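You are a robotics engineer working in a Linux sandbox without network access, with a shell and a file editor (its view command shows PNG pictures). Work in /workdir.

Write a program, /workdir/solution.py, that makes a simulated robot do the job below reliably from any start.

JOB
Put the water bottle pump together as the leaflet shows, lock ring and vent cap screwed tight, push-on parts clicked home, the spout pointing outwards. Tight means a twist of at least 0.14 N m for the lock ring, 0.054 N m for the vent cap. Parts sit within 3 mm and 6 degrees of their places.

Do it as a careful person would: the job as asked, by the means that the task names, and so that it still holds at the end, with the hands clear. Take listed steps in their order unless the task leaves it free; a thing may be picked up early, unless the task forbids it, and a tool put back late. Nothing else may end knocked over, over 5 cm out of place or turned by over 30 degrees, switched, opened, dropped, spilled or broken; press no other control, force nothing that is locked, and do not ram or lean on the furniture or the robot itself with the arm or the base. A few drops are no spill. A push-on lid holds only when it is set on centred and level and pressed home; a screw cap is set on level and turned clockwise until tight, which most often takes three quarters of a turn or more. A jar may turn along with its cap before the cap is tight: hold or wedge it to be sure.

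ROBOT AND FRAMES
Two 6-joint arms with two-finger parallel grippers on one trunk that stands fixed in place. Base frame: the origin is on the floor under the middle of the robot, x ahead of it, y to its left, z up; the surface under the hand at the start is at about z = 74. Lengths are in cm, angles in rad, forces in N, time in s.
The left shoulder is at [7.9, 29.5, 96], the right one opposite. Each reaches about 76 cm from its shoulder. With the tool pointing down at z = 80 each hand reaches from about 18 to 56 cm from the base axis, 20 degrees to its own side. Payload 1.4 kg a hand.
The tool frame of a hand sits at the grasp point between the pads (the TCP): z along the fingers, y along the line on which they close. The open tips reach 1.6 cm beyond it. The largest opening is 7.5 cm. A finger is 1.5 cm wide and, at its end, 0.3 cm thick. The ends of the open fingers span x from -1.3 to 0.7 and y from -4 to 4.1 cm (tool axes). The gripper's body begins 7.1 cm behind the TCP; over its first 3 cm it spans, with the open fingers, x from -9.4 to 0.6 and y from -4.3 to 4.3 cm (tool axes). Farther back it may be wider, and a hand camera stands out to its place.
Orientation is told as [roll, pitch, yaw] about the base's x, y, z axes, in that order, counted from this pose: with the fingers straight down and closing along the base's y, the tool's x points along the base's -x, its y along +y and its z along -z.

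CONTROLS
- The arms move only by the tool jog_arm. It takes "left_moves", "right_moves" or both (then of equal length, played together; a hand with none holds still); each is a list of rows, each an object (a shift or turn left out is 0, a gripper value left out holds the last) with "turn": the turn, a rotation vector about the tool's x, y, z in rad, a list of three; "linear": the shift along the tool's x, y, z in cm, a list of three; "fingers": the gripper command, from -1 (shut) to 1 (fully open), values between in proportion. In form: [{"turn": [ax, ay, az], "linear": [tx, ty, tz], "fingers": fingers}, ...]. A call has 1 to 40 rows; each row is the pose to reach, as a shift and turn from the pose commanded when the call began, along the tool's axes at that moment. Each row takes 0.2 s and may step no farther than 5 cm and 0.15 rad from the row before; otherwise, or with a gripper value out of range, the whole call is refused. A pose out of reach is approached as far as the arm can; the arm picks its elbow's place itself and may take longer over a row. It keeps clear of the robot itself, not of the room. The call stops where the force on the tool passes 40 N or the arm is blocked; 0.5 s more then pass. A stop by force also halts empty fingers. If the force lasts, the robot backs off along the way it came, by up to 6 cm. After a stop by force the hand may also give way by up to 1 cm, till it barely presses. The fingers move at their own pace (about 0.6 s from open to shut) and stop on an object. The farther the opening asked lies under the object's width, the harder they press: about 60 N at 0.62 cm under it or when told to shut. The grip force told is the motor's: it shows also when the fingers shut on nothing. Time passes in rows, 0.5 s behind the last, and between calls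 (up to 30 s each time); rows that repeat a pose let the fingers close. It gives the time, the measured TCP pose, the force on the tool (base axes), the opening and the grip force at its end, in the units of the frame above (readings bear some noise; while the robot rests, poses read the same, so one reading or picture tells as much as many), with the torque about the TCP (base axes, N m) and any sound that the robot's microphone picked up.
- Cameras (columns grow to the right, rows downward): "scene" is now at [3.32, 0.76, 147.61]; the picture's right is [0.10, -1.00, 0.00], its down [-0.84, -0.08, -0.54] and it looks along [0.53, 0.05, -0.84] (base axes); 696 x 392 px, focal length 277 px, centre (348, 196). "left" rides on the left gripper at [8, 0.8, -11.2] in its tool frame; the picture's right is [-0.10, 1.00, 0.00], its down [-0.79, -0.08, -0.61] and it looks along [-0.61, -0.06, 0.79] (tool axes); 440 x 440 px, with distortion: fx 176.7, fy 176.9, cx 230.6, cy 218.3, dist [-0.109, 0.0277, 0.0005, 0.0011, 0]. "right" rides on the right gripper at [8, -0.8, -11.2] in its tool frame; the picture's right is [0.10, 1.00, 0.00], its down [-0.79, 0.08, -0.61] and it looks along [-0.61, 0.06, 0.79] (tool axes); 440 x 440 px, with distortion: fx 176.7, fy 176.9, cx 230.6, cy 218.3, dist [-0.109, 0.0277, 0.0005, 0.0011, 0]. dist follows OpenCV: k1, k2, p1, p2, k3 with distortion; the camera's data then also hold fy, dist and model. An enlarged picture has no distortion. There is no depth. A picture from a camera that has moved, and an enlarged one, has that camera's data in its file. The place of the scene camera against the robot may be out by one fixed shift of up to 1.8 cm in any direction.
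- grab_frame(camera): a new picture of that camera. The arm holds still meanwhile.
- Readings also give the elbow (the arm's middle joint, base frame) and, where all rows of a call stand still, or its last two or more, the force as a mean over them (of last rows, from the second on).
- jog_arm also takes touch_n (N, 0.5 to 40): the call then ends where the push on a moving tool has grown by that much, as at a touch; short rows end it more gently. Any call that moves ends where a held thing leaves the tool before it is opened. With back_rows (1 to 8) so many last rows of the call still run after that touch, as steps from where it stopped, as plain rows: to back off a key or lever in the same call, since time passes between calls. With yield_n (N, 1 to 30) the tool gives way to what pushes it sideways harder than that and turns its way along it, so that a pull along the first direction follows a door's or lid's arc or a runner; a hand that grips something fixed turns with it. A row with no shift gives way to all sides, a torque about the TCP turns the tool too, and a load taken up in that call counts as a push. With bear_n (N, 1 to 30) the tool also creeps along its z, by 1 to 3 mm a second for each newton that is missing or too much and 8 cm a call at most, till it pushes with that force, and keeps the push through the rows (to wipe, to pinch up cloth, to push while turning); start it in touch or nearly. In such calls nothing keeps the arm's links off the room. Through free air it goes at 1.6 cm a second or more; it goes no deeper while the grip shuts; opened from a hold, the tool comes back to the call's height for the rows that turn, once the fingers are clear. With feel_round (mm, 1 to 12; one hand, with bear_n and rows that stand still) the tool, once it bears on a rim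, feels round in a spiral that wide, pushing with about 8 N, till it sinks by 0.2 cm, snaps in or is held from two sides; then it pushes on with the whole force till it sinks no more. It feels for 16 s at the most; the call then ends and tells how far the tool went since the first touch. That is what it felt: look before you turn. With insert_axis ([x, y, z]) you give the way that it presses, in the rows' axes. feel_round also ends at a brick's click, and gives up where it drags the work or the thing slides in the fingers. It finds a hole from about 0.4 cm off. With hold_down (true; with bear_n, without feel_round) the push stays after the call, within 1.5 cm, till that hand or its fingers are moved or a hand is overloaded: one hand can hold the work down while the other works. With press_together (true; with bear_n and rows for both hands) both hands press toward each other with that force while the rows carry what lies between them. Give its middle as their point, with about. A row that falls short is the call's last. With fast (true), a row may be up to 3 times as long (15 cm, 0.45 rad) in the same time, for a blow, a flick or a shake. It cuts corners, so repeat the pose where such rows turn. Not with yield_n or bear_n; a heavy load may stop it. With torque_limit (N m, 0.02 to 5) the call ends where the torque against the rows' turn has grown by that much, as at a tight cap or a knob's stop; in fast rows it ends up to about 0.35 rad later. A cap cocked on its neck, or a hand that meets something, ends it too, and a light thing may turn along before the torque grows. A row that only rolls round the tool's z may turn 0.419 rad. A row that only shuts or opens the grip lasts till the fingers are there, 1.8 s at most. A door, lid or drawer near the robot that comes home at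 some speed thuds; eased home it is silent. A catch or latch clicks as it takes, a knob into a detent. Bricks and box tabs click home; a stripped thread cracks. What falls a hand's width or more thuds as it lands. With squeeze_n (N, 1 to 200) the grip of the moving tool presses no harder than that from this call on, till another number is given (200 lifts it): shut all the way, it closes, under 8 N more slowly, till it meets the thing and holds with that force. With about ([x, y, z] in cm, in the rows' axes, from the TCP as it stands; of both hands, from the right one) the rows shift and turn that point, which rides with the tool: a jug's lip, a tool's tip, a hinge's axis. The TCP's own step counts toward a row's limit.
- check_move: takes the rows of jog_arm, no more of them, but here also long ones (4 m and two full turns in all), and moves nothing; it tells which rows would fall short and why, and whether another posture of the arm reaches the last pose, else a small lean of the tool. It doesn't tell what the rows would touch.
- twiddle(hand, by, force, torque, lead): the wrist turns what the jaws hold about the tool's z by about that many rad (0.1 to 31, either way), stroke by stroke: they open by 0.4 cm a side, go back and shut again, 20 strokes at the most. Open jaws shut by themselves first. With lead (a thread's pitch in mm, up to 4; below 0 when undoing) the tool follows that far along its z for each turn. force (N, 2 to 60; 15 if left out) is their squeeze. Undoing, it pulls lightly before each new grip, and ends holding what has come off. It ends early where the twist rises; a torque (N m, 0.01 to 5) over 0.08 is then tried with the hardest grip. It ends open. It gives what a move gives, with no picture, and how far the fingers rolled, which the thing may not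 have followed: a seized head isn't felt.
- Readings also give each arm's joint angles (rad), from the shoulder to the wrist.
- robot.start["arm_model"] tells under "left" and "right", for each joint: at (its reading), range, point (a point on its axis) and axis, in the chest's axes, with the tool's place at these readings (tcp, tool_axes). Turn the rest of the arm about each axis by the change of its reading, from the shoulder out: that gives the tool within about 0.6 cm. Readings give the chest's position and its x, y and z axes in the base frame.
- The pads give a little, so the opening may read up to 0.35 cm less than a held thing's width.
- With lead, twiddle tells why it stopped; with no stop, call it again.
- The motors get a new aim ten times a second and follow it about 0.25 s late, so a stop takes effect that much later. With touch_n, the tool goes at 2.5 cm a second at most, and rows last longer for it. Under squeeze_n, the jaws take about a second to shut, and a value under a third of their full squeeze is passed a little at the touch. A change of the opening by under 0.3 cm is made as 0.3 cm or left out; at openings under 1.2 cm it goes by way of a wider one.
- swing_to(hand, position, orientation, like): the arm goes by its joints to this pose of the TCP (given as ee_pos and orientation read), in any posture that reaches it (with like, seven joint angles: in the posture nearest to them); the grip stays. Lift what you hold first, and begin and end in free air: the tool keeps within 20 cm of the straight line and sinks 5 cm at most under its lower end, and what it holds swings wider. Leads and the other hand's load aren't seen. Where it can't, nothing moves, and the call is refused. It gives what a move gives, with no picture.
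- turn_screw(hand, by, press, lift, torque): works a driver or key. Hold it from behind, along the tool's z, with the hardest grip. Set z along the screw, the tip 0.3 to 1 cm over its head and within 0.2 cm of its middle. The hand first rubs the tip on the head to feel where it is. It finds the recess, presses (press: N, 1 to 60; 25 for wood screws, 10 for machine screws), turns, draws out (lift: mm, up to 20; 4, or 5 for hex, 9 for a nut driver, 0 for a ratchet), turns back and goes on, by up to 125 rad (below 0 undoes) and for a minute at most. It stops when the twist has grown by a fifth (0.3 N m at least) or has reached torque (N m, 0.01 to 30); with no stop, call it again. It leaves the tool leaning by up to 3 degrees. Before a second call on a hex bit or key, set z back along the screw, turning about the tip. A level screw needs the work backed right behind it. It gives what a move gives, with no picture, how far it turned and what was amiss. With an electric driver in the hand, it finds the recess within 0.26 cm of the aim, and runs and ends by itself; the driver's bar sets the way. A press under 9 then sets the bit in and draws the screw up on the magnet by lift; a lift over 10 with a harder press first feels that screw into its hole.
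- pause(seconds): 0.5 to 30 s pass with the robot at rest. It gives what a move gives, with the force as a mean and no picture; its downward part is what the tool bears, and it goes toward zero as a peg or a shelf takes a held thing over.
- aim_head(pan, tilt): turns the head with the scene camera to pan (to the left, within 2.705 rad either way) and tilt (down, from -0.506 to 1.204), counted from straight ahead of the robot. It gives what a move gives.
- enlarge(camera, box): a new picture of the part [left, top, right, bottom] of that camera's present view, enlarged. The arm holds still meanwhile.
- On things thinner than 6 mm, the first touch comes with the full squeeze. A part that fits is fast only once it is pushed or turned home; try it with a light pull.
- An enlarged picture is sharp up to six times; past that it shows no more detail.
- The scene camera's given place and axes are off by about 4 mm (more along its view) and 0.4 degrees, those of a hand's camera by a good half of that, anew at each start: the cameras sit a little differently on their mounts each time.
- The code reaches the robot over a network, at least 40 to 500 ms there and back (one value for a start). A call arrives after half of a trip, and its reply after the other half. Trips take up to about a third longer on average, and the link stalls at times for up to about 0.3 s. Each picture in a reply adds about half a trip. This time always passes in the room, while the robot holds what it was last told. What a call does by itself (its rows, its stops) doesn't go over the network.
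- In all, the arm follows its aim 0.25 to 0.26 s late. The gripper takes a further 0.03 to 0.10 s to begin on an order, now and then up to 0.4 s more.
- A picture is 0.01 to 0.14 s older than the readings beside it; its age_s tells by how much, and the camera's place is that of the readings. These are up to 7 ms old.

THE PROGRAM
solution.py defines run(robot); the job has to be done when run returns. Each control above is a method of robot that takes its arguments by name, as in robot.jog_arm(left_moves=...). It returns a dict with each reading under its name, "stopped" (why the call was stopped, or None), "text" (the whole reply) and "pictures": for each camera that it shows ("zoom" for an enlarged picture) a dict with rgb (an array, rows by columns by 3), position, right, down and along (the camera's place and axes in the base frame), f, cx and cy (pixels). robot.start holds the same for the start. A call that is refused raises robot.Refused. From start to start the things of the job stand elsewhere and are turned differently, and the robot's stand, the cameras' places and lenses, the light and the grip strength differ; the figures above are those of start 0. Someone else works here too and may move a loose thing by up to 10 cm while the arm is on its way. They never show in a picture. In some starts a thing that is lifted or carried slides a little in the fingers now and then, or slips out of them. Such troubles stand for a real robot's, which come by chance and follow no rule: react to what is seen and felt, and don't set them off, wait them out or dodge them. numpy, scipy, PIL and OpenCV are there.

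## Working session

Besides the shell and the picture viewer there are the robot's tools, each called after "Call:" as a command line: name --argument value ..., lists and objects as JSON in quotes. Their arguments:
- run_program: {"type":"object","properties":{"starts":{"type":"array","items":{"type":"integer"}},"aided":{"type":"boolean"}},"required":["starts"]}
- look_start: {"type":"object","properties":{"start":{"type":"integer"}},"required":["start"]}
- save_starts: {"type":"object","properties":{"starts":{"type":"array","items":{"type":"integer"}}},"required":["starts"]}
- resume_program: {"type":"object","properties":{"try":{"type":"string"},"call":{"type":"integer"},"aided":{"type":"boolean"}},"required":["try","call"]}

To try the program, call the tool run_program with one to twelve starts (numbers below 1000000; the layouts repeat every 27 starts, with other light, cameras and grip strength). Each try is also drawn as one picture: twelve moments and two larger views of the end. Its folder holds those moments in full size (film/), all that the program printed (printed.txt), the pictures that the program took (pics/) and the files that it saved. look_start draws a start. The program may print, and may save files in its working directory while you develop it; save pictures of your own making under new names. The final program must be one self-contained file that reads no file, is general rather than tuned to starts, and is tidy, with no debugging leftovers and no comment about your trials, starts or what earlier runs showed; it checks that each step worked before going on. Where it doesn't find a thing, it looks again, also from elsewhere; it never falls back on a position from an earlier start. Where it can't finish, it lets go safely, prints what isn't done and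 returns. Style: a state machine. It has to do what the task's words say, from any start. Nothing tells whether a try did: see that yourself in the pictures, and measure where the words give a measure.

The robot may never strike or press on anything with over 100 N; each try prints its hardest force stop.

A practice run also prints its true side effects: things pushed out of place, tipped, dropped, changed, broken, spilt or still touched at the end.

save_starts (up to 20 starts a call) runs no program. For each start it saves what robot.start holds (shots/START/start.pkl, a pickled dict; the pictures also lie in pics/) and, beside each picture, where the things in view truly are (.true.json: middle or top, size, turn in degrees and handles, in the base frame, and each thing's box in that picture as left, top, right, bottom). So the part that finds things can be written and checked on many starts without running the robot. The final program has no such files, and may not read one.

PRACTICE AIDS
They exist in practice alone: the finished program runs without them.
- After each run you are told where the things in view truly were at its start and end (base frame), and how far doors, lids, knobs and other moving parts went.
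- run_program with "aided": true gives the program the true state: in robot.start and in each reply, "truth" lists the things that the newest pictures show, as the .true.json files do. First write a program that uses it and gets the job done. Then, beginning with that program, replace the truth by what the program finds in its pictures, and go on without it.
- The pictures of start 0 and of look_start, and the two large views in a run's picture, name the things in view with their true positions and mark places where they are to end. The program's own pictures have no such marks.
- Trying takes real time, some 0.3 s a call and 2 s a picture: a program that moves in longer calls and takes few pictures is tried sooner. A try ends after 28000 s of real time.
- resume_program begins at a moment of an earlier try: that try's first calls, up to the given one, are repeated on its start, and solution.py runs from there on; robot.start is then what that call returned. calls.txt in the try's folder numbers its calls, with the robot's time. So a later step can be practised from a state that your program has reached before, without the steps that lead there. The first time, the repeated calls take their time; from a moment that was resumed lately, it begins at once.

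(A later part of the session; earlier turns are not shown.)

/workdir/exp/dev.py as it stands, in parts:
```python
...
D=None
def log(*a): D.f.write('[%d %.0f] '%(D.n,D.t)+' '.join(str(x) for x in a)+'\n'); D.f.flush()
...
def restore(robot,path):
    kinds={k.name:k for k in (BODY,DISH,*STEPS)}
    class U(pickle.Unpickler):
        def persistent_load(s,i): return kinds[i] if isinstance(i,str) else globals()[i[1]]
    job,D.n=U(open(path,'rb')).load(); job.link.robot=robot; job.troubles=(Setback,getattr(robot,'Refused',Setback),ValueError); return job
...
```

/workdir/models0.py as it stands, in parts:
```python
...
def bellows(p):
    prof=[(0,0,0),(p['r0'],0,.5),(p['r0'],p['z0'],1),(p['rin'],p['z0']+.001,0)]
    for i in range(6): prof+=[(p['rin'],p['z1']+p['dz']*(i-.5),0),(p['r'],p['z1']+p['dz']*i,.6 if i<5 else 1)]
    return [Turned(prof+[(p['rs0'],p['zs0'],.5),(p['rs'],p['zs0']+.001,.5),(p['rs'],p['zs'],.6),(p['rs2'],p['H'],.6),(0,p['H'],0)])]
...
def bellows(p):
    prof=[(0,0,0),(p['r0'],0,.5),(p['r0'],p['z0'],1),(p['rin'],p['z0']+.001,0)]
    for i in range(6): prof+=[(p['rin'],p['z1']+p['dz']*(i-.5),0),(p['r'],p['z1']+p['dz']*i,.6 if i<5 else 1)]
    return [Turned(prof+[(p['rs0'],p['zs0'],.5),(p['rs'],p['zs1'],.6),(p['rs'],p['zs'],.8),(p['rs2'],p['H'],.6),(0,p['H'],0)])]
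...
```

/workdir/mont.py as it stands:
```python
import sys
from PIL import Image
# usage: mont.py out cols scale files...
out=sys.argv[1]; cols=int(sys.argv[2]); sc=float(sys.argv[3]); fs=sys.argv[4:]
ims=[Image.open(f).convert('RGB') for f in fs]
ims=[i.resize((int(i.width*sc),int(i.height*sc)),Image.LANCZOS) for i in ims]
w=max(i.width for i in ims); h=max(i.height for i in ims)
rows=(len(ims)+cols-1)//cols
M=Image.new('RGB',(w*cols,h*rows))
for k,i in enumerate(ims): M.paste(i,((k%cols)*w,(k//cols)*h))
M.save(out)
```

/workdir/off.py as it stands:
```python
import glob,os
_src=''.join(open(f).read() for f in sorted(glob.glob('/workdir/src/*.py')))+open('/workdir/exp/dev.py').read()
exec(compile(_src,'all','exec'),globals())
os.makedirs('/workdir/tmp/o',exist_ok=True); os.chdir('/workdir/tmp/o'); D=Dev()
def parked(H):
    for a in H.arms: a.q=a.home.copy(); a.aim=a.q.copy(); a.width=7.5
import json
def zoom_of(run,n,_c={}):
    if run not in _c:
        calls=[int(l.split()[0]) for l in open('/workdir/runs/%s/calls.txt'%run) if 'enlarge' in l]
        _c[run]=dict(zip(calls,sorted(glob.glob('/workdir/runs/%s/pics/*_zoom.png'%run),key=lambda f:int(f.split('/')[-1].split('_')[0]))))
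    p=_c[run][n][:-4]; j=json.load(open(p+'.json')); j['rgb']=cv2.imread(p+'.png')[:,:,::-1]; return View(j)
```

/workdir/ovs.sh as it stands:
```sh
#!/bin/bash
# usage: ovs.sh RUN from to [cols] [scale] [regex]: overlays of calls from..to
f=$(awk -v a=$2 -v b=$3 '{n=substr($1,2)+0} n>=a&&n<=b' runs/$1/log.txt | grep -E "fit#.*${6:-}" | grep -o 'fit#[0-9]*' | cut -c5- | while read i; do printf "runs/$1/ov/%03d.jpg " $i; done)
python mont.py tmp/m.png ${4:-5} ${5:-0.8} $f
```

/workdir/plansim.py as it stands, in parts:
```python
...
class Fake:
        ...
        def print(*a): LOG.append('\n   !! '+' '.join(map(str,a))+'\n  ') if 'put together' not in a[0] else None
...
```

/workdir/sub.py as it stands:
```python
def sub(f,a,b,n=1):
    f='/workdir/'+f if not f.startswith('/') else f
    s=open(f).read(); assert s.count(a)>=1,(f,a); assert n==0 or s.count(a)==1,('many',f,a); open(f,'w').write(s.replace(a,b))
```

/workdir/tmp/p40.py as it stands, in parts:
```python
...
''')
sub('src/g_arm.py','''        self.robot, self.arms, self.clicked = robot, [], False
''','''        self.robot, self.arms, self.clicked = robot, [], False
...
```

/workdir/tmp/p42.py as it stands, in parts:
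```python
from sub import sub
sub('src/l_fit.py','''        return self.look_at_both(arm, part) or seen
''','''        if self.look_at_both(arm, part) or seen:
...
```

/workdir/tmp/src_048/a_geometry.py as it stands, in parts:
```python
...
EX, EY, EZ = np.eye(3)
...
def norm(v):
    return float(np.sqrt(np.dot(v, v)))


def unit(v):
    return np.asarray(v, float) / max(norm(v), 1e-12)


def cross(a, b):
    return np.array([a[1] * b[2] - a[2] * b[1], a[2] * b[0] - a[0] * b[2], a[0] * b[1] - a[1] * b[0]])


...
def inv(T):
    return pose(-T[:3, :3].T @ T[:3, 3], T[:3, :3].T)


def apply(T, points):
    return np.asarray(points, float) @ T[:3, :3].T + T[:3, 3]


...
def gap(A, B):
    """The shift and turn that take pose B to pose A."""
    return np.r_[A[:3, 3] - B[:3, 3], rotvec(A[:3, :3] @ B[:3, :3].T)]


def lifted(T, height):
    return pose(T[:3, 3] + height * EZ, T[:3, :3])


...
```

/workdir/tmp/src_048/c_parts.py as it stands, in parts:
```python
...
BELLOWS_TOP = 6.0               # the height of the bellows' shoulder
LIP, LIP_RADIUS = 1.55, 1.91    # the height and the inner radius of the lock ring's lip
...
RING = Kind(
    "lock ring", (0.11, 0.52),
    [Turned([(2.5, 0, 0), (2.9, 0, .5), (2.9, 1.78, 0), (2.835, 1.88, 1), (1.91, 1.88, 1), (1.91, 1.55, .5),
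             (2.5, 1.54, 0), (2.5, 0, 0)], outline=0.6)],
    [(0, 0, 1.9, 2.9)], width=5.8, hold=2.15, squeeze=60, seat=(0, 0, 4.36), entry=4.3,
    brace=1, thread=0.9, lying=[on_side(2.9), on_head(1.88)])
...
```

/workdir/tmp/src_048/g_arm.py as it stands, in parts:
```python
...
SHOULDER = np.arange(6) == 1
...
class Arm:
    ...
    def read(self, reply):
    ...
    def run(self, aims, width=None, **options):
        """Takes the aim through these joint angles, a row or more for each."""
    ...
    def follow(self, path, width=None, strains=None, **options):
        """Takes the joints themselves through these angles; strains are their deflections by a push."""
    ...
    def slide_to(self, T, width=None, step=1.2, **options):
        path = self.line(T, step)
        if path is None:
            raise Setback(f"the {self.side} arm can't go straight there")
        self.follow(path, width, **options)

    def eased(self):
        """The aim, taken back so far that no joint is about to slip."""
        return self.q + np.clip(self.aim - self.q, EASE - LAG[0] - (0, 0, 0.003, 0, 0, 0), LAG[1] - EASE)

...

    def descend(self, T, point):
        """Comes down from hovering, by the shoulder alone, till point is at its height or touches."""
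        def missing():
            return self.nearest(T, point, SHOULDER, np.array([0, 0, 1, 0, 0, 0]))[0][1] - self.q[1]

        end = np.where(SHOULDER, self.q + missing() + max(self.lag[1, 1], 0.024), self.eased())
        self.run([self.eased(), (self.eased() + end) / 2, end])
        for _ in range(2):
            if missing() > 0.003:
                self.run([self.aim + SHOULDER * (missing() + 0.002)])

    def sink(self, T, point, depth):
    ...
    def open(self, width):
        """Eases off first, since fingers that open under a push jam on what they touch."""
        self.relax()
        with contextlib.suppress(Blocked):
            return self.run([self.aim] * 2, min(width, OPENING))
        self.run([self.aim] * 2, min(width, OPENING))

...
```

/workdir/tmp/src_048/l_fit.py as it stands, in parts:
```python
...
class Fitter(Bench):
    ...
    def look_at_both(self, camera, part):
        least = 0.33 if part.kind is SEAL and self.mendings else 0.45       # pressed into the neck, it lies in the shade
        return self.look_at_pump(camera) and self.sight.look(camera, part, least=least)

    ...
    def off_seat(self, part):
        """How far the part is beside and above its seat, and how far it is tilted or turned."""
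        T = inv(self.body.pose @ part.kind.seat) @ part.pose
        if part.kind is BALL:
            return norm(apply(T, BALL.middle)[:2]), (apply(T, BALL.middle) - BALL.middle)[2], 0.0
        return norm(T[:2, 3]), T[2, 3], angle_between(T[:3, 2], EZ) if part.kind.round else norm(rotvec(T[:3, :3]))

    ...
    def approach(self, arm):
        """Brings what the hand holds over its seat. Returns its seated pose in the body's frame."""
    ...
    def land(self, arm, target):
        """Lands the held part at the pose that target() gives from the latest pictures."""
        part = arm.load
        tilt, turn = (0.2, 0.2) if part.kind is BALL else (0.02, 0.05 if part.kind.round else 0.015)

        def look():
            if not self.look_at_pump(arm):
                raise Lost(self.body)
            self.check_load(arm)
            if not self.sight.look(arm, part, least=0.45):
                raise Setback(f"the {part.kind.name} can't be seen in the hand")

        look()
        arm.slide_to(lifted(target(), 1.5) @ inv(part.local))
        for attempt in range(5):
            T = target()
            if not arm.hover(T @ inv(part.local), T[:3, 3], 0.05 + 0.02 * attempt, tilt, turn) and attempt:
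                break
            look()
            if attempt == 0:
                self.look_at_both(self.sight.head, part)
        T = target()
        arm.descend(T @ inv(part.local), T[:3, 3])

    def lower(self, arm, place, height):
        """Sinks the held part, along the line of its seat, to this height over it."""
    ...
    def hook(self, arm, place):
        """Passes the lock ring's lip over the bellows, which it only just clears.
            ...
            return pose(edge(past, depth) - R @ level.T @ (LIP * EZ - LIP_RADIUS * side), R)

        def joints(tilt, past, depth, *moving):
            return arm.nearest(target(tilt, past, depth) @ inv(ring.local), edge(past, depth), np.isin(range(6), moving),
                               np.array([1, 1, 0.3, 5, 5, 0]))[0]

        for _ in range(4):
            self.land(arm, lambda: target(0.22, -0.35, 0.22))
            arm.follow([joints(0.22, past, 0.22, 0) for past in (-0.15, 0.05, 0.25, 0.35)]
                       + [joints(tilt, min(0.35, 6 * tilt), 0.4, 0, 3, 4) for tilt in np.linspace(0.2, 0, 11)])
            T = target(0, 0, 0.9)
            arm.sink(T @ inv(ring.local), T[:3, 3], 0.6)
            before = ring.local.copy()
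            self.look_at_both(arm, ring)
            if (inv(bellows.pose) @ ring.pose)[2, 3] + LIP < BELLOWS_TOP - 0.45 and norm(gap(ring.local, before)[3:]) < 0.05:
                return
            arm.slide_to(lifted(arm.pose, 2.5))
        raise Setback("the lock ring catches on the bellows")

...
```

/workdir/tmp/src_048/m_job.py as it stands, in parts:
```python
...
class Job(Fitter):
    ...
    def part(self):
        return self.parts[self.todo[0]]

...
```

View /workdir/tmp/m.png

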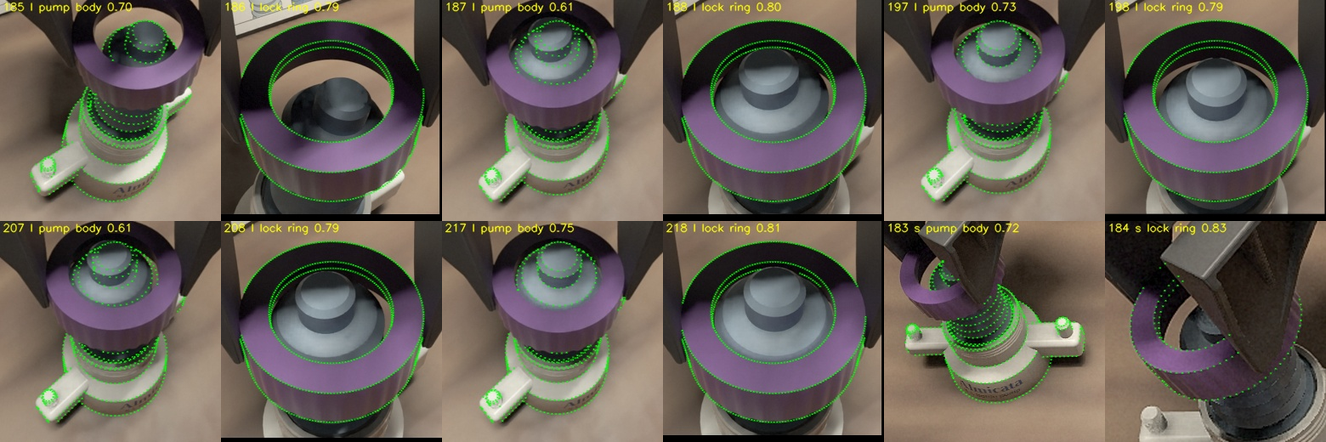

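```bash
cd /workdir && cat > tmp/t.py <<'E'
exec(open('/workdir/off.py').read())
rows=[]
for d in sorted(glob.glob('/workdir/runs/04[0-8]_start*')):
    try: rec={r[0]:r for r in pickle.load(open(d+'/rec.pkl','rb'))}
    except Exception: continue
    L=open(d+'/log.txt').read().split('\n'); on=False
    for i,l in enumerate(L):
        if ' hook ' in l: on=True; side=int('right' in l)
        if 'STATE' in l or 'lowered' in l: on=False
        if on and ' descend ' in l:
            n=int(l[1:].split()[0])
            if n+2 not in rec: continue
            nxt=[m for m in L[i+1:i+12] if ' land ' in m or 'lowered' in m or 'TROUBLE' in m]
            ok=bool(nxt) and 'lowered' in nxt[0]
            (a0,q0,T0),(a1,q1,T1),(a2,q2,T2)=(rec[n+k][4][side] for k in range(3))
            sh=np.array([7.9,29.5*(1-2*side),0]); fwd=unit((T1[:3,3]-sh)*(1,1,0)); sd=cross(EZ,fwd)
            miss=np.array([float(x) for x in l.split('[')[2].split(']')[0].split()])
            p0,p1,p2=(apply(T,0.5*EZ) for T in (T0,T1,T2))
            rows.append((ok,d[-11:],side,miss[:3]@fwd,miss[2],(p1-p0)@fwd,miss[:3]@fwd+(p1-p0)@fwd,(p1-p0)@sd,(p1-p0)[2],(p2-p1)[2],1000*(q1-q0)[3],1000*(a1-q1)[3]))
for r in sorted(rows,key=lambda r:r[6]): print('OK ' if r[0] else 'BAD',r[1],r[2],'miss %+.2f z%+.2f drift %+.2f sum %+.2f | side %+.2f dz %+.2f sink %+.2f dq3 %+.0f lag3 %+.0f'%r[3:])
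E
python tmp/t.py
```

```text
BAD 048_start80 0 miss -0.13 z-0.13 drift -0.22 sum -0.35 | side -0.56 dz -0.12 sink -0.01 dq3 +18 lag3 -43
BAD 048_start62 0 miss -0.13 z-0.17 drift -0.18 sum -0.31 | side -0.41 dz -0.24 sink -0.17 dq3 +6 lag3 +19
OK  047_start48 1 miss -0.01 z+0.07 drift -0.30 sum -0.31 | side +0.51 dz -0.59 sink -0.66 dq3 -1 lag3 -6
BAD 047_start40 0 miss +0.02 z+0.04 drift -0.31 sum -0.29 | side -0.50 dz -0.18 sink -0.45 dq3 +14 lag3 +16
OK  048_start62 0 miss -0.03 z-0.07 drift -0.24 sum -0.27 | side -0.30 dz -0.10 sink -0.48 dq3 +11 lag3 +18
BAD 048_start62 0 miss -0.00 z+0.02 drift -0.26 sum -0.27 | side -0.27 dz -0.16 sink -0.49 dq3 +11 lag3 +19
BAD 048_start62 0 miss +0.02 z+0.07 drift -0.28 sum -0.26 | side -0.47 dz -0.15 sink -0.42 dq3 +8 lag3 +23
BAD 048_start62 0 miss -0.06 z-0.09 drift -0.21 sum -0.26 | side -0.44 dz -0.05 sink -0.27 dq3 +10 lag3 +19
OK  047_start53 0 miss -0.04 z-0.07 drift -0.22 sum -0.26 | side -0.32 dz -0.25 sink -0.53 dq3 +9 lag3 +19
OK  041_start25 0 miss -0.01 z+0.07 drift -0.23 sum -0.24 | side -0.48 dz -0.57 sink -0.47 dq3 +3 lag3 -12
OK  048_start67 0 miss -0.14 z-0.16 drift -0.10 sum -0.24 | side -0.45 dz -0.37 sink -0.58 dq3 +1 lag3 +25
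BAD 048_start62 0 miss -0.04 z-0.05 drift -0.18 sum -0.22 | side -0.52 dz -0.05 sink -0.27 dq3 +8 lag3 +21
OK  047_start52 0 miss -0.02 z+0.02 drift -0.18 sum -0.20 | side -0.52 dz -0.42 sink -0.39 dq3 +2 lag3 -14
OK  047_start46 1 miss -0.03 z-0.08 drift -0.16 sum -0.18 | side +0.16 dz -0.51 sink -0.44 dq3 -3 lag3 +1
OK  048_start80 0 miss -0.03 z+0.04 drift -0.15 sum -0.18 | side -0.12 dz -0.56 sink -0.69 dq3 -3 lag3 -18
BAD 048_start62 0 miss +0.04 z+0.06 drift -0.21 sum -0.17 | side -0.49 dz -0.14 sink -0.10 dq3 +7 lag3 +25
BAD 047_start53 0 miss -0.09 z-0.04 drift -0.08 sum -0.17 | side -0.28 dz -0.00 sink -0.10 dq3 +7 lag3 +17
OK  048_start61 0 miss -0.09 z-0.11 drift -0.07 sum -0.16 | side -0.41 dz -0.55 sink -0.40 dq3 -11 lag3 -8
BAD 048_start62 0 miss -0.05 z+0.03 drift -0.11 sum -0.16 | side -0.30 dz -0.18 sink -0.06 dq3 +4 lag3 +22
OK  048_start66 1 miss -0.13 z-0.13 drift -0.02 sum -0.14 | side +0.34 dz -0.60 sink -0.52 dq3 -13 lag3 -16
OK  /041_start4 1 miss -0.10 z-0.13 drift -0.02 sum -0.12 | side +0.33 dz -0.37 sink -0.69 dq3 -10 lag3 -15
OK  047_start39 1 miss -0.10 z-0.06 drift -0.00 sum -0.10 | side +0.48 dz -0.52 sink -0.45 dq3 -13 lag3 -12
BAD 047_start47 0 miss -0.09 z+0.03 drift -0.00 sum -0.09 | side -0.44 dz -0.35 sink -0.32 dq3 -8 lag3 -16
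OK  047_start40 0 miss -0.12 z-0.03 drift +0.04 sum -0.09 | side -0.30 dz -0.78 sink -0.56 dq3 -12 lag3 -16
OK  047_start49 0 miss -0.08 z+0.04 drift -0.00 sum -0.09 | side -0.38 dz -0.45 sink -0.50 dq3 -8 lag3 -16
BAD 047_start40 0 miss -0.13 z-0.29 drift +0.05 sum -0.08 | side -0.42 dz +0.12 sink -0.11 dq3 +8 lag3 +18
BAD 047_start40 0 miss -0.11 z-0.28 drift +0.03 sum -0.08 | side -0.30 dz +0.17 sink -0.06 dq3 +12 lag3 +13
OK  048_start60 0 miss +0.09 z-0.01 drift -0.17 sum -0.08 | side -0.53 dz -0.52 sink -0.65 dq3 +8 lag3 +20
BAD 048_start62 0 miss -0.07 z-0.08 drift +0.01 sum -0.07 | side -0.35 dz -0.14 sink -0.06 dq3 +3 lag3 +22
OK  047_start47 0 miss -0.10 z+0.03 drift +0.04 sum -0.05 | side -0.43 dz -0.56 sink -0.51 dq3 -10 lag3 -16
OK  041_start24 1 miss -0.13 z-0.31 drift +0.09 sum -0.04 | side +0.28 dz -0.32 sink -0.46 dq3 -9 lag3 -17
OK  041_start20 0 miss -0.06 z+0.06 drift +0.03 sum -0.03 | side -0.47 dz -0.34 sink -0.39 dq3 -11 lag3 -7
OK  048_start54 1 miss -0.06 z+0.03 drift +0.04 sum -0.02 | side +0.42 dz -0.59 sink -0.37 dq3 -9 lag3 -16
OK  048_start55 1 miss -0.10 z-0.07 drift +0.09 sum -0.02 | side +0.54 dz -0.49 sink -0.47 dq3 -11 lag3 -14
OK  048_start58 0 miss -0.09 z+0.04 drift +0.08 sum -0.01 | side -0.42 dz -0.44 sink -0.47 dq3 -12 lag3 -18
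BAD 041_start23 1 miss -0.10 z-0.25 drift +0.11 sum +0.00 | side +0.58 dz +0.07 sink -0.02 dq3 +16 lag3 -48
OK  041_start23 1 miss +0.03 z-0.06 drift +0.01 sum +0.04 | side +0.25 dz -1.15 sink -0.92 dq3 -14 lag3 -22
BAD 047_start40 0 miss -0.14 z-0.22 drift +0.19 sum +0.05 | side -0.30 dz +0.11 sink -0.02 dq3 +4 lag3 +22
BAD 047_start46 1 miss -0.12 z-0.31 drift +0.19 sum +0.07 | side +0.50 dz +0.10 sink -0.03 dq3 +9 lag3 -31
OK  048_start56 1 miss -0.07 z-0.20 drift +0.14 sum +0.07 | side +0.45 dz -0.55 sink -0.32 dq3 -13 lag3 -17
OK  048_start57 0 miss -0.07 z-0.24 drift +0.16 sum +0.09 | side -0.36 dz -0.48 sink -0.57 dq3 -11 lag3 -15
BAD 048_start58 0 miss -0.22 z-0.20 drift +0.37 sum +0.16 | side -0.16 dz +0.10 sink -0.00 dq3 -1 lag3 -30
OK  048_start59 1 miss +0.03 z-0.00 drift +0.19 sum +0.21 | side +0.30 dz -0.54 sink -0.75 dq3 -7 lag3 -17
```

```bash
cd /workdir && cat > tmp/p.py <<'E'
from sub import sub
sub('src/l_fit.py','''            arm.follow([joints(0.22, past, 0.22, 0) for past in (-0.15, 0.05, 0.25, 0.35)]
                       + [joints(tilt, min(0.35, 6 * tilt), 0.4, 0, 3, 4) for tilt in np.linspace(0.2, 0, 11)])
''','''            sinking = joints(0, 0, 0.4, 0, 1, 3, 4)[1] > arm.q[1] + 0.005       # or the edge would come up again
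            moving = (0, 1, 3, 4) if sinking else (0, 3, 4)
            path = np.array([joints(0.22, past, 0.22, 0) for past in (-0.15, 0.05, 0.25, 0.35)]
                            + [joints(tilt, min(0.35, 6 * tilt), 0.4, *moving) for tilt in np.linspace(0.2, 0, 11)])
            path[:, 1] = np.maximum.accumulate(path[:, 1])
            arm.follow(path)
''')
sub('src/l_fit.py','''            if (inv(bellows.pose) @ ring.pose)[2, 3] + LIP < BELLOWS_TOP - 0.45 and norm(gap(ring.local, before)[3:]) < 0.05:
                return
''','''            passed = BELLOWS_TOP - LIP - (inv(bellows.pose) @ ring.pose)[2, 3]
            if passed > 0.38 and norm(gap(ring.local, before)[3:]) < 0.05:
                return
''')
E
PYTHONPATH=.:$PYTHONPATH python tmp/p.py; cat > exp/e33.py <<'E'
def main(robot):
    H=restore(robot,'/workdir/runs/048_start62/cp/344_fit.pkl'); D.job=H
    arm=H.worker; place=H.approach(arm)
    for i in range(4):
        try: H.hook(arm,place); log('HOOKED',i,H.off_seat(arm.load))
        except Setback as e: log('FAILED',e)
        arm.slide_to(lifted(arm.pose,3.0),step=0.3)
        arm.slide_to(lifted(arm.pose,2.0))
E
./mk.sh exp/dev.py exp/e33.py
```

```text
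(no output)
```

Call:
resume_program --try "048_start62" --call 344

```text
start 62: the program ran to its end; ended at 799 s after 114 calls; force stops 0; side effects: pump ring is still touched; picture: runs/049_start62/film.png
truly, at the start (base frame, cm): pump body middle [39.8, 26.7, 76.9], turned -71.0 degrees; seal ring middle [21.6, 4.2, 74.4], turned 143.0 degrees; valve ball middle [32.0, 12.8, 75.2], turned -128.0 degrees; bellows middle [49.6, 3.3, 77.6], turned 66.0 degrees; valve cage middle [24.4, 19.5, 75.3], turned -167.0 degrees; lock ring middle [50.4, -7.4, 74.9], turned -119.0 degrees; vent cap middle [30.7, 3.5, 74.8], turned 175.0 degrees; riser pipe middle [20.3, 11.7, 74.8], turned -170.0 degrees; spout middle [38.9, -5.3, 74.8], turned 108.0 degrees; press top middle [26.4, -7.4, 75.0], turned 171.0 degrees; small dish middle [32.0, 12.8, 74.5], turned -128.0 degrees; leaflet middle [66.1, 8.9, 87.3], turned -89.0 degrees; pump carton middle [70.0, 38.0, 81.5], turned -76.0 degrees
truly, at the end (base frame, cm): pump body middle [41.4, 21.1, 76.9], turned -90.0 degrees; seal ring middle [41.4, 21.1, 78.4], turned 110.0 degrees; valve ball middle [41.4, 21.2, 79.8], turned -120.0 degrees; bellows middle [41.5, 21.2, 82.4], turned 110.0 degrees; valve cage middle [41.4, 21.2, 80.1], turned -124.0 degrees; lock ring middle [41.0, 21.3, 88.5], turned -163.0 degrees; vent cap middle [30.7, 3.5, 74.8], turned 175.0 degrees; riser pipe middle [20.3, 11.7, 74.8], turned -170.0 degrees; spout middle [38.9, -5.3, 74.8], turned 108.0 degrees; press top middle [26.4, -7.4, 75.0], turned 171.0 degrees; small dish middle [32.0, 12.8, 74.5], turned -128.0 degrees; leaflet middle [66.1, 8.9, 87.3], turned -89.0 degrees; new lamp disc middle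 [27.0, -45.0, 74.9], turned -90.0 degrees; frosted lens middle [37.0, -42.0, 74.8], turned -90.0 degrees; reflector middle [45.0, -48.0, 75.2], turned -90.0 degrees; spot lamp base middle [34.0, -60.0, 76.9], turned -90.0 degrees
EXC     ~~^^^^^^^
  File "solution.py", line 2818, in main
    arm.slide_to(lifted(arm.pose,2.0))
    ~~~~~~~~~~~~^^^^^^^^^^^^^^^^^^^^^^
  File "solution.py", line 989, in slide_to
    raise Setback(f"the {self.side} arm can't go straight there")
<run_path>.Setback: the left arm can't go straight there
```

```bash
cd /workdir && grep -E "HOOKED|FAILED| land " runs/049_start62/log.txt
```

```text
[345 602]  land left 
[370 646] HOOKED 0 (0.036396623673878734, np.float64(4.202197893369231), 0.010081529019858784)
[372 653]  land left 
[393 687]  land left 
[415 728]  land left 
[436 761]  land left 
[457 796] FAILED the lock ring catches on the bellows
```

```bash
cd /workdir && cat > tmp/hk.py <<'E'
exec(open('/workdir/off.py').read())
import sys
for d in sys.argv[1:]:
    d='/workdir/runs/'+d
    rec={r[0]:r for r in pickle.load(open(d+'/rec.pkl','rb'))}
    L=open(d+'/log.txt').read().split('\n'); on=False
    for i,l in enumerate(L):
        if ' hook ' in l: on=True; side=int('right' in l)
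        if 'STATE' in l or 'lowered' in l: on=False
        if on and ' descend ' in l:
            n=int(l[1:].split()[0]); print(l[:90])
            for k in range(3):
                aim,q,T=rec[n+k][4][side]; print('   ',n+k,'tcp',T[:3,3],'z',np.degrees(T[:2,2]).round(1),'F',rec[n+k][3][('left','right')[side]+'_ft_force'],'q',(q*1000).round(),'lag',((aim-q)*1000).round())
E
python tmp/hk.py 049_start62; ./ovs.sh 049_start62 366 457 8 0.65 'l (pump|lock)'
```

```text
[366 641]   descend [-0.06 -0.03  0.02 -0.14 -0.34  0.73] F [-4.  0.  1. -1.  6. -5.]
    366 tcp [42.26 22.36 85.53] z [ -2.7 -11.8] F [-3.6, 0.4, 1.1] q [ 179.  647. 1471. 1097. 1384. -404.] lag [ 3. 21.  2. -8. 10.  3.]
    367 tcp [42.12 21.77 85.05] z [-0.7  0.5] F [-2.6, 1.3, 1.3] q [ 292.  654. 1475. 1087. 1601. -409.] lag [  6.  27.  -2. -13.  20.   7.]
    368 tcp [42.2  21.86 84.53] z [-0.9  1. ] F [-3.6, 1.1, 2.3] q [ 293.  669. 1474. 1079. 1609. -408.] lag [  6.  22.  -0. -23.  12.   7.]
[388 678]   descend [-0.2  -0.06 -0.16  0.19  0.61 -0.02] F [-2.  2.  2. -9.  4.  1.]
    388 tcp [42.18 22.33 85.32] z [ -3.8 -11.4] F [-2.3, 2.3, 2.5] q [ 183.  665. 1452. 1118. 1387. -415.] lag [ 3. 26.  3. -5.  8.  6.]
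    389 tcp [42.16 21.81 85.29] z [-1.4  0.7] F [-3.3, 1.7, 4.4] q [ 291.  664. 1451. 1114. 1599. -417.] lag [  7.  26.   4. -22.  20.   8.]
    390 tcp [42.21 21.91 85.28] z [-1.3  1. ] F [-1.9, 1.1, 5.1] q [ 291.  665. 1450. 1114. 1606. -417.] lag [  7.  33.   5. -33.  13.   8.]
[410 718]   descend [-0.04 -0.05 -0.07  0.3   0.19  0.43] F [-1.  0.  3. -6. 10.  1.]
    410 tcp [42.4  22.27 85.38] z [-7.  -9.5] F [-0.6, 0.3, 2.8] q [ 193.  732. 1346. 1218. 1408. -422.] lag [ 3. 29.  4. -9.  7.  5.]
    411 tcp [42.19 21.67 85.18] z [-5.1  2.9] F [-2.7, 2.0, 0.9] q [ 303.  740. 1343. 1224. 1618. -426.] lag [ 6. 23.  6. 19. 20.  8.]
    412 tcp [42.58 21.66 84.92] z [-4.2  3. ] F [-0.8, 1.6, 2.9] q [ 304.  743. 1345. 1200. 1625. -427.] lag [  6.  29.   4. -14.  13.   9.]
[431 752]   descend [-0.1  -0.1  -0.11  0.35  0.08  0.17] F [-4.  2.  2. -4.  3. -3.]
    431 tcp [42.28 22.25 85.34] z [-7.2 -9.5] F [-3.6, 1.9, 2.3] q [ 194.  732. 1348. 1219. 1407. -420.] lag [ 3. 26.  1. -5.  8.  3.]
    432 tcp [42.22 21.96 85.32] z [-5.   3.3] F [-4.2, 2.4, 2.0] q [ 299.  737. 1342. 1229. 1624. -425.] lag [ 8. 27.  7. 15. 12.  8.]
    433 tcp [42.29 21.95 85.27] z [-4.8  3.3] F [-2.8, 1.2, 4.3] q [ 299.  737. 1343. 1221. 1626. -425.] lag [  8.  36.   6. -28.   9.   8.]
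[452 786]   descend [-0.15  0.01 -0.11  0.22  1.31 -0.48] F [-6.  1.  2.  1.  6. -3.]
    452 tcp [42.31 22.35 85.34] z [-9.2 -9.5] F [-5.6, 1.3, 1.6] q [ 186.  772. 1290. 1275. 1401. -388.] lag [  4.  24.  -3. -11.   9.   7.]
    453 tcp [42.16 21.81 85.23] z [-7.   3.1] F [-2.9, 1.9, 2.0] q [ 294.  773. 1290. 1278. 1611. -393.] lag [ 8. 27. -2. 21. 23. 11.]
    454 tcp [42.54 21.68 84.91] z [-6.1  3.4] F [-3.1, 2.7, 1.7] q [ 298.  779. 1289. 1255. 1620. -390.] lag [  5.  29.  -2. -18.  14.   9.]
```

View /workdir/tmp/m.png

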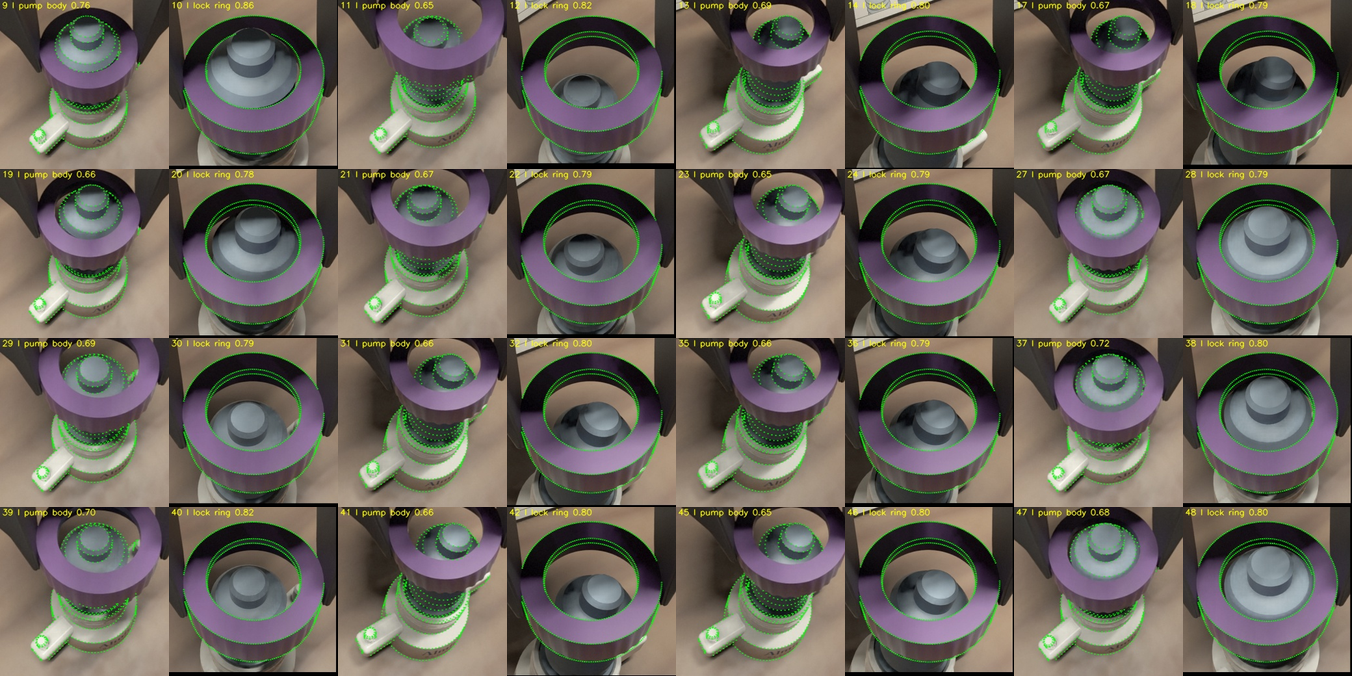

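```bash
cd /workdir && cat > tmp/t.py <<'E'
exec(open('/workdir/off.py').read())
rows=[]
for d in sorted(glob.glob('/workdir/runs/04[0-9]_start*')):
    try: rec={r[0]:r for r in pickle.load(open(d+'/rec.pkl','rb'))}
    except Exception: continue
    L=open(d+'/log.txt').read().split('\n'); on=False
    for i,l in enumerate(L):
        if ' hook ' in l: on=True; side=int('right' in l)
        if 'STATE' in l or 'lowered' in l: on=False
        if on and ' descend ' in l:
            n=int(l[1:].split()[0]); m=[int(x[1:].split()[0]) for x in L[:i] if ' hover ' in x or 'fit#' in x][-1]
            miss=np.array([float(x) for x in l.split('[')[2].split(']')[0].split()])
            b=max(k for k in rec if k<=m); q0=rec[b][4][side][1]
            rows.append((miss[2],d[-11:],' '.join('dq%+.0f lag%.0f F%.0f |'%(1000*(rec[k][4][side][1]-q0)[1],1000*(rec[k][4][side][0]-rec[k][4][side][1])[1],rec[k][3][('left','right')[side]+'_ft_force'][2]) for k in [b]+list(range(m+1,n+1)))))
for r in sorted(rows): print('%+.2f'%r[0],*r[1:])
E
python tmp/t.py
```

```text
-0.31 041_start24 dq+0 lag15 F3 | dq+36 lag14 F3 |
-0.31 047_start46 dq+0 lag25 F2 | dq+17 lag39 F2 | dq+35 lag35 F3 |
-0.29 047_start40 dq+0 lag13 F1 | dq+19 lag33 F2 | dq+34 lag28 F3 |
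-0.28 047_start40 dq+0 lag18 F1 | dq+23 lag30 F2 | dq+35 lag24 F2 |
-0.25 041_start23 dq+0 lag21 F2 | dq+26 lag29 F2 | dq+36 lag27 F1 |
-0.24 048_start57 dq+0 lag23 F1 | dq+28 lag22 F0 |
-0.22 047_start40 dq+0 lag-20 F0 | dq+26 lag25 F1 | dq+34 lag23 F-1 |
-0.20 048_start56 dq+0 lag22 F2 | dq+37 lag22 F3 |
-0.20 048_start58 dq+0 lag18 F3 | dq+21 lag29 F3 | dq+33 lag23 F2 |
-0.17 048_start62 dq+0 lag16 F2 | dq+18 lag29 F2 | dq+30 lag23 F3 |
-0.16 048_start67 dq+0 lag25 F1 | dq+18 lag36 F3 | dq+30 lag34 F2 |
-0.16 049_start62 dq+0 lag15 F1 | dq+17 lag29 F3 | dq+26 lag26 F2 |
-0.13 /041_start4 dq+0 lag18 F2 | dq+30 lag20 F1 |
-0.13 048_start66 dq+0 lag18 F2 | dq+34 lag22 F2 |
-0.13 048_start80 dq+0 lag21 F1 | dq+26 lag34 F2 | dq+34 lag34 F2 |
-0.11 048_start61 dq+0 lag20 F-0 | dq+33 lag20 F1 |
-0.11 049_start62 dq+0 lag20 F1 | dq+25 lag26 F2 | dq+32 lag26 F2 |
-0.11 049_start62 dq+0 lag24 F2 | dq+27 lag27 F1 | dq+36 lag24 F2 |
-0.09 048_start62 dq+0 lag19 F2 | dq+20 lag28 F3 | dq+30 lag27 F2 |
-0.08 047_start46 dq+0 lag26 F2 | dq+35 lag33 F1 |
-0.08 048_start62 dq+0 lag18 F1 | dq+25 lag22 F1 |
-0.07 047_start53 dq+0 lag29 F2 | dq+25 lag33 F1 | dq+34 lag33 F1 |
-0.07 048_start55 dq+0 lag20 F2 | dq+35 lag21 F2 |
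-0.07 048_start62 dq+0 lag19 F2 | dq+29 lag21 F2 |
-0.07 049_start62 dq+0 lag16 F1 | dq+17 lag31 F2 | dq+27 lag29 F3 |
-0.06 041_start23 dq+0 lag17 F0 | dq+30 lag27 F2 |
-0.06 047_start39 dq+0 lag18 F2 | dq+26 lag22 F2 |
-0.05 048_start62 dq+0 lag19 F2 | dq+27 lag20 F2 |
-0.04 047_start53 dq+0 lag20 F0 | dq+25 lag25 F0 |
-0.03 047_start40 dq+0 lag23 F2 | dq+19 lag30 F2 | dq+26 lag30 F1 |
-0.01 048_start60 dq+0 lag23 F1 | dq+19 lag28 F2 | dq+24 lag30 F2 |
-0.00 048_start59 dq+0 lag18 F2 | dq+18 lag28 F1 |
+0.02 047_start52 dq+0 lag20 F2 | dq+30 lag23 F2 |
+0.02 048_start62 dq+0 lag21 F2 | dq+23 lag25 F2 |
+0.02 049_start62 dq+0 lag25 F2 | dq+42 lag21 F1 |
+0.03 047_start47 dq+0 lag17 F3 | dq+30 lag21 F2 |
+0.03 047_start47 dq+0 lag19 F1 | dq+32 lag25 F2 |
+0.03 048_start54 dq+0 lag20 F1 | dq+22 lag27 F2 |
+0.03 048_start62 dq+0 lag18 F2 | dq+23 lag25 F2 |
+0.04 047_start40 dq+0 lag16 F1 | dq+16 lag31 F2 | dq+22 lag33 F3 |
+0.04 047_start49 dq+0 lag21 F1 | dq+24 lag25 F1 |
+0.04 048_start58 dq+0 lag19 F2 | dq+23 lag23 F2 |
+0.04 048_start80 dq+0 lag-21 F-0 | dq+31 lag30 F2 |
+0.06 041_start20 dq+0 lag21 F2 | dq+21 lag27 F1 |
+0.06 048_start62 dq+0 lag15 F3 | dq+20 lag26 F2 |
+0.07 041_start25 dq+0 lag17 F1 | dq+26 lag25 F2 |
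+0.07 047_start48 dq+0 lag19 F1 | dq+22 lag26 F2 |
+0.07 048_start62 dq+0 lag19 F1 | dq+28 lag26 F2 |
```

```bash
cd /workdir && cat > tmp/p.py <<'E'
from sub import sub
sub('src/g_arm.py','''    def descend(self, T, point):
        """Comes down from hovering, by the shoulder alone, till point is at its height or touches."""
''','''    def descend(self, T, point, creep=False):
        """Comes down from hovering, by the shoulder alone, till point is at its height or touches.

        With creep, it takes smaller steps, so as not to pass that height."""
''')
sub('src/g_arm.py','''        end = np.where(SHOULDER, self.q + missing() + max(self.lag[1, 1], 0.024), self.eased())
        self.run([self.eased(), (self.eased() + end) / 2, end])
        for _ in range(2):
            if missing() > 0.003:
                self.run([self.aim + SHOULDER * (missing() + 0.002)])
''','''        lag = 0.017 if creep else max(self.lag[1, 1], 0.024)
        end = np.where(SHOULDER, self.q + missing() + lag, self.eased())
        self.run([self.eased(), (self.eased() + end) / 2, end])
        for _ in range(7 if creep else 2):
            if missing() > (0.002 if creep else 0.003):
                self.run([self.aim + SHOULDER * (missing() / 2 + 0.001 if creep else missing() + 0.002)])
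''')
sub('src/l_fit.py','''        arm.descend(T @ inv(part.local), T[:3, 3])

    def lower''','''        arm.descend(T @ inv(part.local), T[:3, 3], creep=part.kind is RING)

    def lower''')
sub('src/l_fit.py','''            before = ring.local.copy()
            self.look_at_both(arm, ring)
            passed = BELLOWS_TOP - LIP - (inv(bellows.pose) @ ring.pose)[2, 3]
            if passed > 0.38 and norm(gap(ring.local, before)[3:]) < 0.05:
                return
''','''            self.look_at_both(arm, ring)
            T = inv(bellows.pose) @ ring.pose
            if T[2, 3] + LIP + LIP_RADIUS * norm(T[:2, 2]) < BELLOWS_TOP - 0.3:
                return
''')
E
PYTHONPATH=.:$PYTHONPATH python tmp/p.py; cat > exp/e33.py <<'E'
def main(robot):
    H=restore(robot,'/workdir/runs/048_start62/cp/344_fit.pkl'); D.job=H
    arm=H.worker; place=H.approach(arm)
    for i in range(6):
        try: H.hook(arm,place); log('HOOKED',i,H.off_seat(arm.load))
        except Setback as e: log('FAILED',e); break
        arm.slide_to(lifted(arm.pose,2.5),step=0.2)
E
./mk.sh exp/dev.py exp/e33.py
```

```text
(no output)
```

Call:
resume_program --try "048_start62" --call 344

```text
start 62: the program ran to its end; ended at 799 s after 116 calls; force stops 0; side effects: pump ring is still touched; picture: runs/050_start62/film.png
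truly, at the start (base frame, cm): pump body middle [39.8, 26.7, 76.9], turned -71.0 degrees; seal ring middle [21.6, 4.2, 74.4], turned 143.0 degrees; valve ball middle [32.0, 12.8, 75.2], turned -128.0 degrees; bellows middle [49.6, 3.3, 77.6], turned 66.0 degrees; valve cage middle [24.4, 19.5, 75.3], turned -167.0 degrees; lock ring middle [50.4, -7.4, 74.9], turned -119.0 degrees; vent cap middle [30.7, 3.5, 74.8], turned 175.0 degrees; riser pipe middle [20.3, 11.7, 74.8], turned -170.0 degrees; spout middle [38.9, -5.3, 74.8], turned 108.0 degrees; press top middle [26.4, -7.4, 75.0], turned 171.0 degrees; small dish middle [32.0, 12.8, 74.5], turned -128.0 degrees; leaflet middle [66.1, 8.9, 87.3], turned -89.0 degrees; pump carton middle [70.0, 38.0, 81.5], turned -76.0 degrees
truly, at the end (base frame, cm): pump body middle [41.5, 21.1, 76.9], turned -89.0 degrees; bellows middle [41.5, 21.3, 82.4], turned 114.0 degrees; lock ring middle [41.3, 21.3, 85.9], turned -169.0 degrees; vent cap middle [30.7, 3.5, 74.8], turned 175.0 degrees; riser pipe middle [20.3, 11.7, 74.8], turned -170.0 degrees; spout middle [38.9, -5.3, 74.8], turned 108.0 degrees; press top middle [26.4, -7.4, 75.0], turned 171.0 degrees; small dish middle [32.0, 12.8, 74.5], turned -128.0 degrees; leaflet middle [66.1, 8.9, 87.3], turned -89.0 degrees; new lamp disc middle [27.0, -45.0, 74.9], turned -90.0 degrees; frosted lens middle [37.0, -42.0, 74.8], turned -90.0 degrees; reflector middle [45.0, -48.0, 75.2], turned -90.0 degrees; pump carton middle [70.0, 38.0, 81.5], turned -76.0 degrees; spot lamp base middle [34.0, -60.0, 76.9], turned -90.0 degrees; burnt lamp disc middle [23.0, -70.0, 74.9], turned -90.0 degrees
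```

```bash
cd /workdir && grep -E "HOOKED|FAILED| land " runs/050_start62/log.txt; python tmp/hk.py 050_start62
```

```text
[345 602]  land left 
[364 632] HOOKED 0 (0.15249412734231788, np.float64(4.1988099681185105), 0.011289144354806175)
[365 638]  land left 
[383 664] HOOKED 1 (0.09102197308765979, np.float64(4.075919126402582), 0.02179593489812087)
[384 669]  land left 
[403 700] HOOKED 2 (0.10232349609502948, np.float64(4.028757191512), 0.02315715786819936)
[404 706]  land left 
[425 740] HOOKED 3 (0.10475048524447349, np.float64(4.278952401626611), 0.010331185568012073)
[426 746]  land left 
[443 769] HOOKED 4 (0.08829986122856212, np.float64(4.149822274071539), 0.018000651897493176)
[444 774]  land left 
[459 793] HOOKED 5 (0.18172798938659418, np.float64(4.499457294771588), 0.006615020261859485)
[360 626]   descend [-0.14 -0.05 -0.08  0.41  0.09 -0.11] F [-1.  1.  3. -3.  5. -1.]
    360 tcp [42.03 22.45 85.42] z [ -3.4 -11.1] F [-1.3, 0.8, 2.7] q [ 184.  651. 1471. 1107. 1394. -415.] lag [ 3. 23.  3. -8.  7.  4.]
    361 tcp [42.15 21.95 85.08] z [-0.9  0.3] F [-2.7, 1.9, 1.7] q [ 288.  655. 1473. 1091. 1598. -420.] lag [ 10.  27.   1. -11.  23.   9.]
    362 tcp [42.26 21.98 84.53] z [-1.   0.6] F [-1.3, 0.8, 2.9] q [ 288.  669. 1473. 1081. 1603. -419.] lag [  9.  24.   1. -17.  17.   8.]
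[379 658]   descend [-0.08 -0.12  0.03  0.21  0.05  0.02] F [-2.  1.  2. -6.  5. -1.]
    379 tcp [42.08 22.38 85.5 ] z [ -3.4 -11.4] F [-2.0, 0.6, 2.1] q [ 182.  652. 1466. 1111. 1389. -416.] lag [ 2. 26.  5. -5.  9.  5.]
    380 tcp [42.1  22.03 85.  ] z [-1.4  0.5] F [-2.6, 1.5, 3.2] q [ 286.  663. 1464. 1101. 1599. -420.] lag [  8.  22.   6. -13.  23.  10.]
    381 tcp [42.11 22.09 84.46] z [-1.7  0.9] F [-2.1, 2.0, 2.1] q [ 286.  677. 1465. 1094. 1603. -419.] lag [  8.  22.   6. -20.  18.   9.]
[399 694]   descend [-0.05  0.02  0.06  0.19 -0.1  -0.  ] F [-1.  1.  2. -4.  9. -1.]
    399 tcp [42.14 22.51 85.54] z [ -3.3 -11.4] F [-1.2, 0.7, 1.7] q [ 179.  652. 1464. 1112. 1389. -413.] lag [ 4. 24.  3. -7.  9.  7.]
    400 tcp [42.16 21.95 85.04] z [-1.1  0.8] F [-2.0, 1.1, 1.8] q [ 289.  662. 1464. 1099. 1602. -417.] lag [  8.  22.   3. -13.  18.  11.]
    401 tcp [42.08 21.99 84.42] z [-1.8  1.2] F [-2.7, 2.9, 1.3] q [ 290.  680. 1462. 1097. 1607. -417.] lag [  7.  17.   5. -26.  14.  11.]
[421 734]   descend [-0.03 -0.   -0.02  0.3  -0.08  0.01] F [-3.  0.  0. -3.  7.  0.]
    421 tcp [42.15 22.45 85.43] z [ -3.4 -11.2] F [-3.0, 0.1, 0.3] q [ 181.  656. 1461. 1114. 1389. -412.] lag [ 3. 24.  3. -5.  6.  5.]
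    422 tcp [42.11 21.9  85.03] z [-1.4  0.6] F [-2.1, 1.0, 1.7] q [ 289.  664. 1461. 1105. 1598. -416.] lag [  8.  24.   3. -12.  20.   9.]
    423 tcp [42.24 21.93 84.65] z [-1.3  0.8] F [-1.5, 1.3, 2.7] q [ 289.  672. 1463. 1093. 1601. -416.] lag [  8.  28.   1. -15.  16.   9.]
[439 763]   descend [-0.03  0.    0.05  0.16 -0.11 -0.1 ] F [-1.  1.  2. -2.  8.  1.]
    439 tcp [42.16 22.45 85.49] z [ -3.4 -11.3] F [-1.4, 0.9, 2.0] q [ 181.  655. 1460. 1115. 1387. -417.] lag [ 4. 29.  2. -4.  7.  7.]
    440 tcp [42.04 21.97 84.93] z [-1.7  0.7] F [-2.3, 2.1, 1.7] q [ 288.  667. 1460. 1108. 1597. -420.] lag [  9.  21.   2. -13.  21.  10.]
    441 tcp [42.19 22.05 84.51] z [-1.7  1.1] F [-2.5, 1.9, 2.0] q [ 288.  679. 1459. 1099. 1604. -421.] lag [  9.  24.   3. -21.  15.  11.]
[455 788]   descend [-0.07  0.02 -0.09  0.11  0.19 -0.19] F [-3.  1.  1. -5.  5. -1.]
    455 tcp [42.13 22.47 85.35] z [ -3.8 -11.4] F [-3.1, 0.9, 1.3] q [ 180.  661. 1456. 1119. 1385. -419.] lag [ 4. 22.  4. -5.  9.  8.]
    456 tcp [42.12 21.99 85.13] z [-1.5  0.8] F [-1.5, 2.1, 2.9] q [ 288.  664. 1457. 1111. 1599. -422.] lag [  9.  26.   4. -13.  19.  11.]
    457 tcp [42.33 21.92 84.86] z [-1.1  1. ] F [-1.3, 0.8, 2.0] q [ 291.  670. 1457. 1099. 1605. -422.] lag [  7.  30.   3. -15.  13.  11.]
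```

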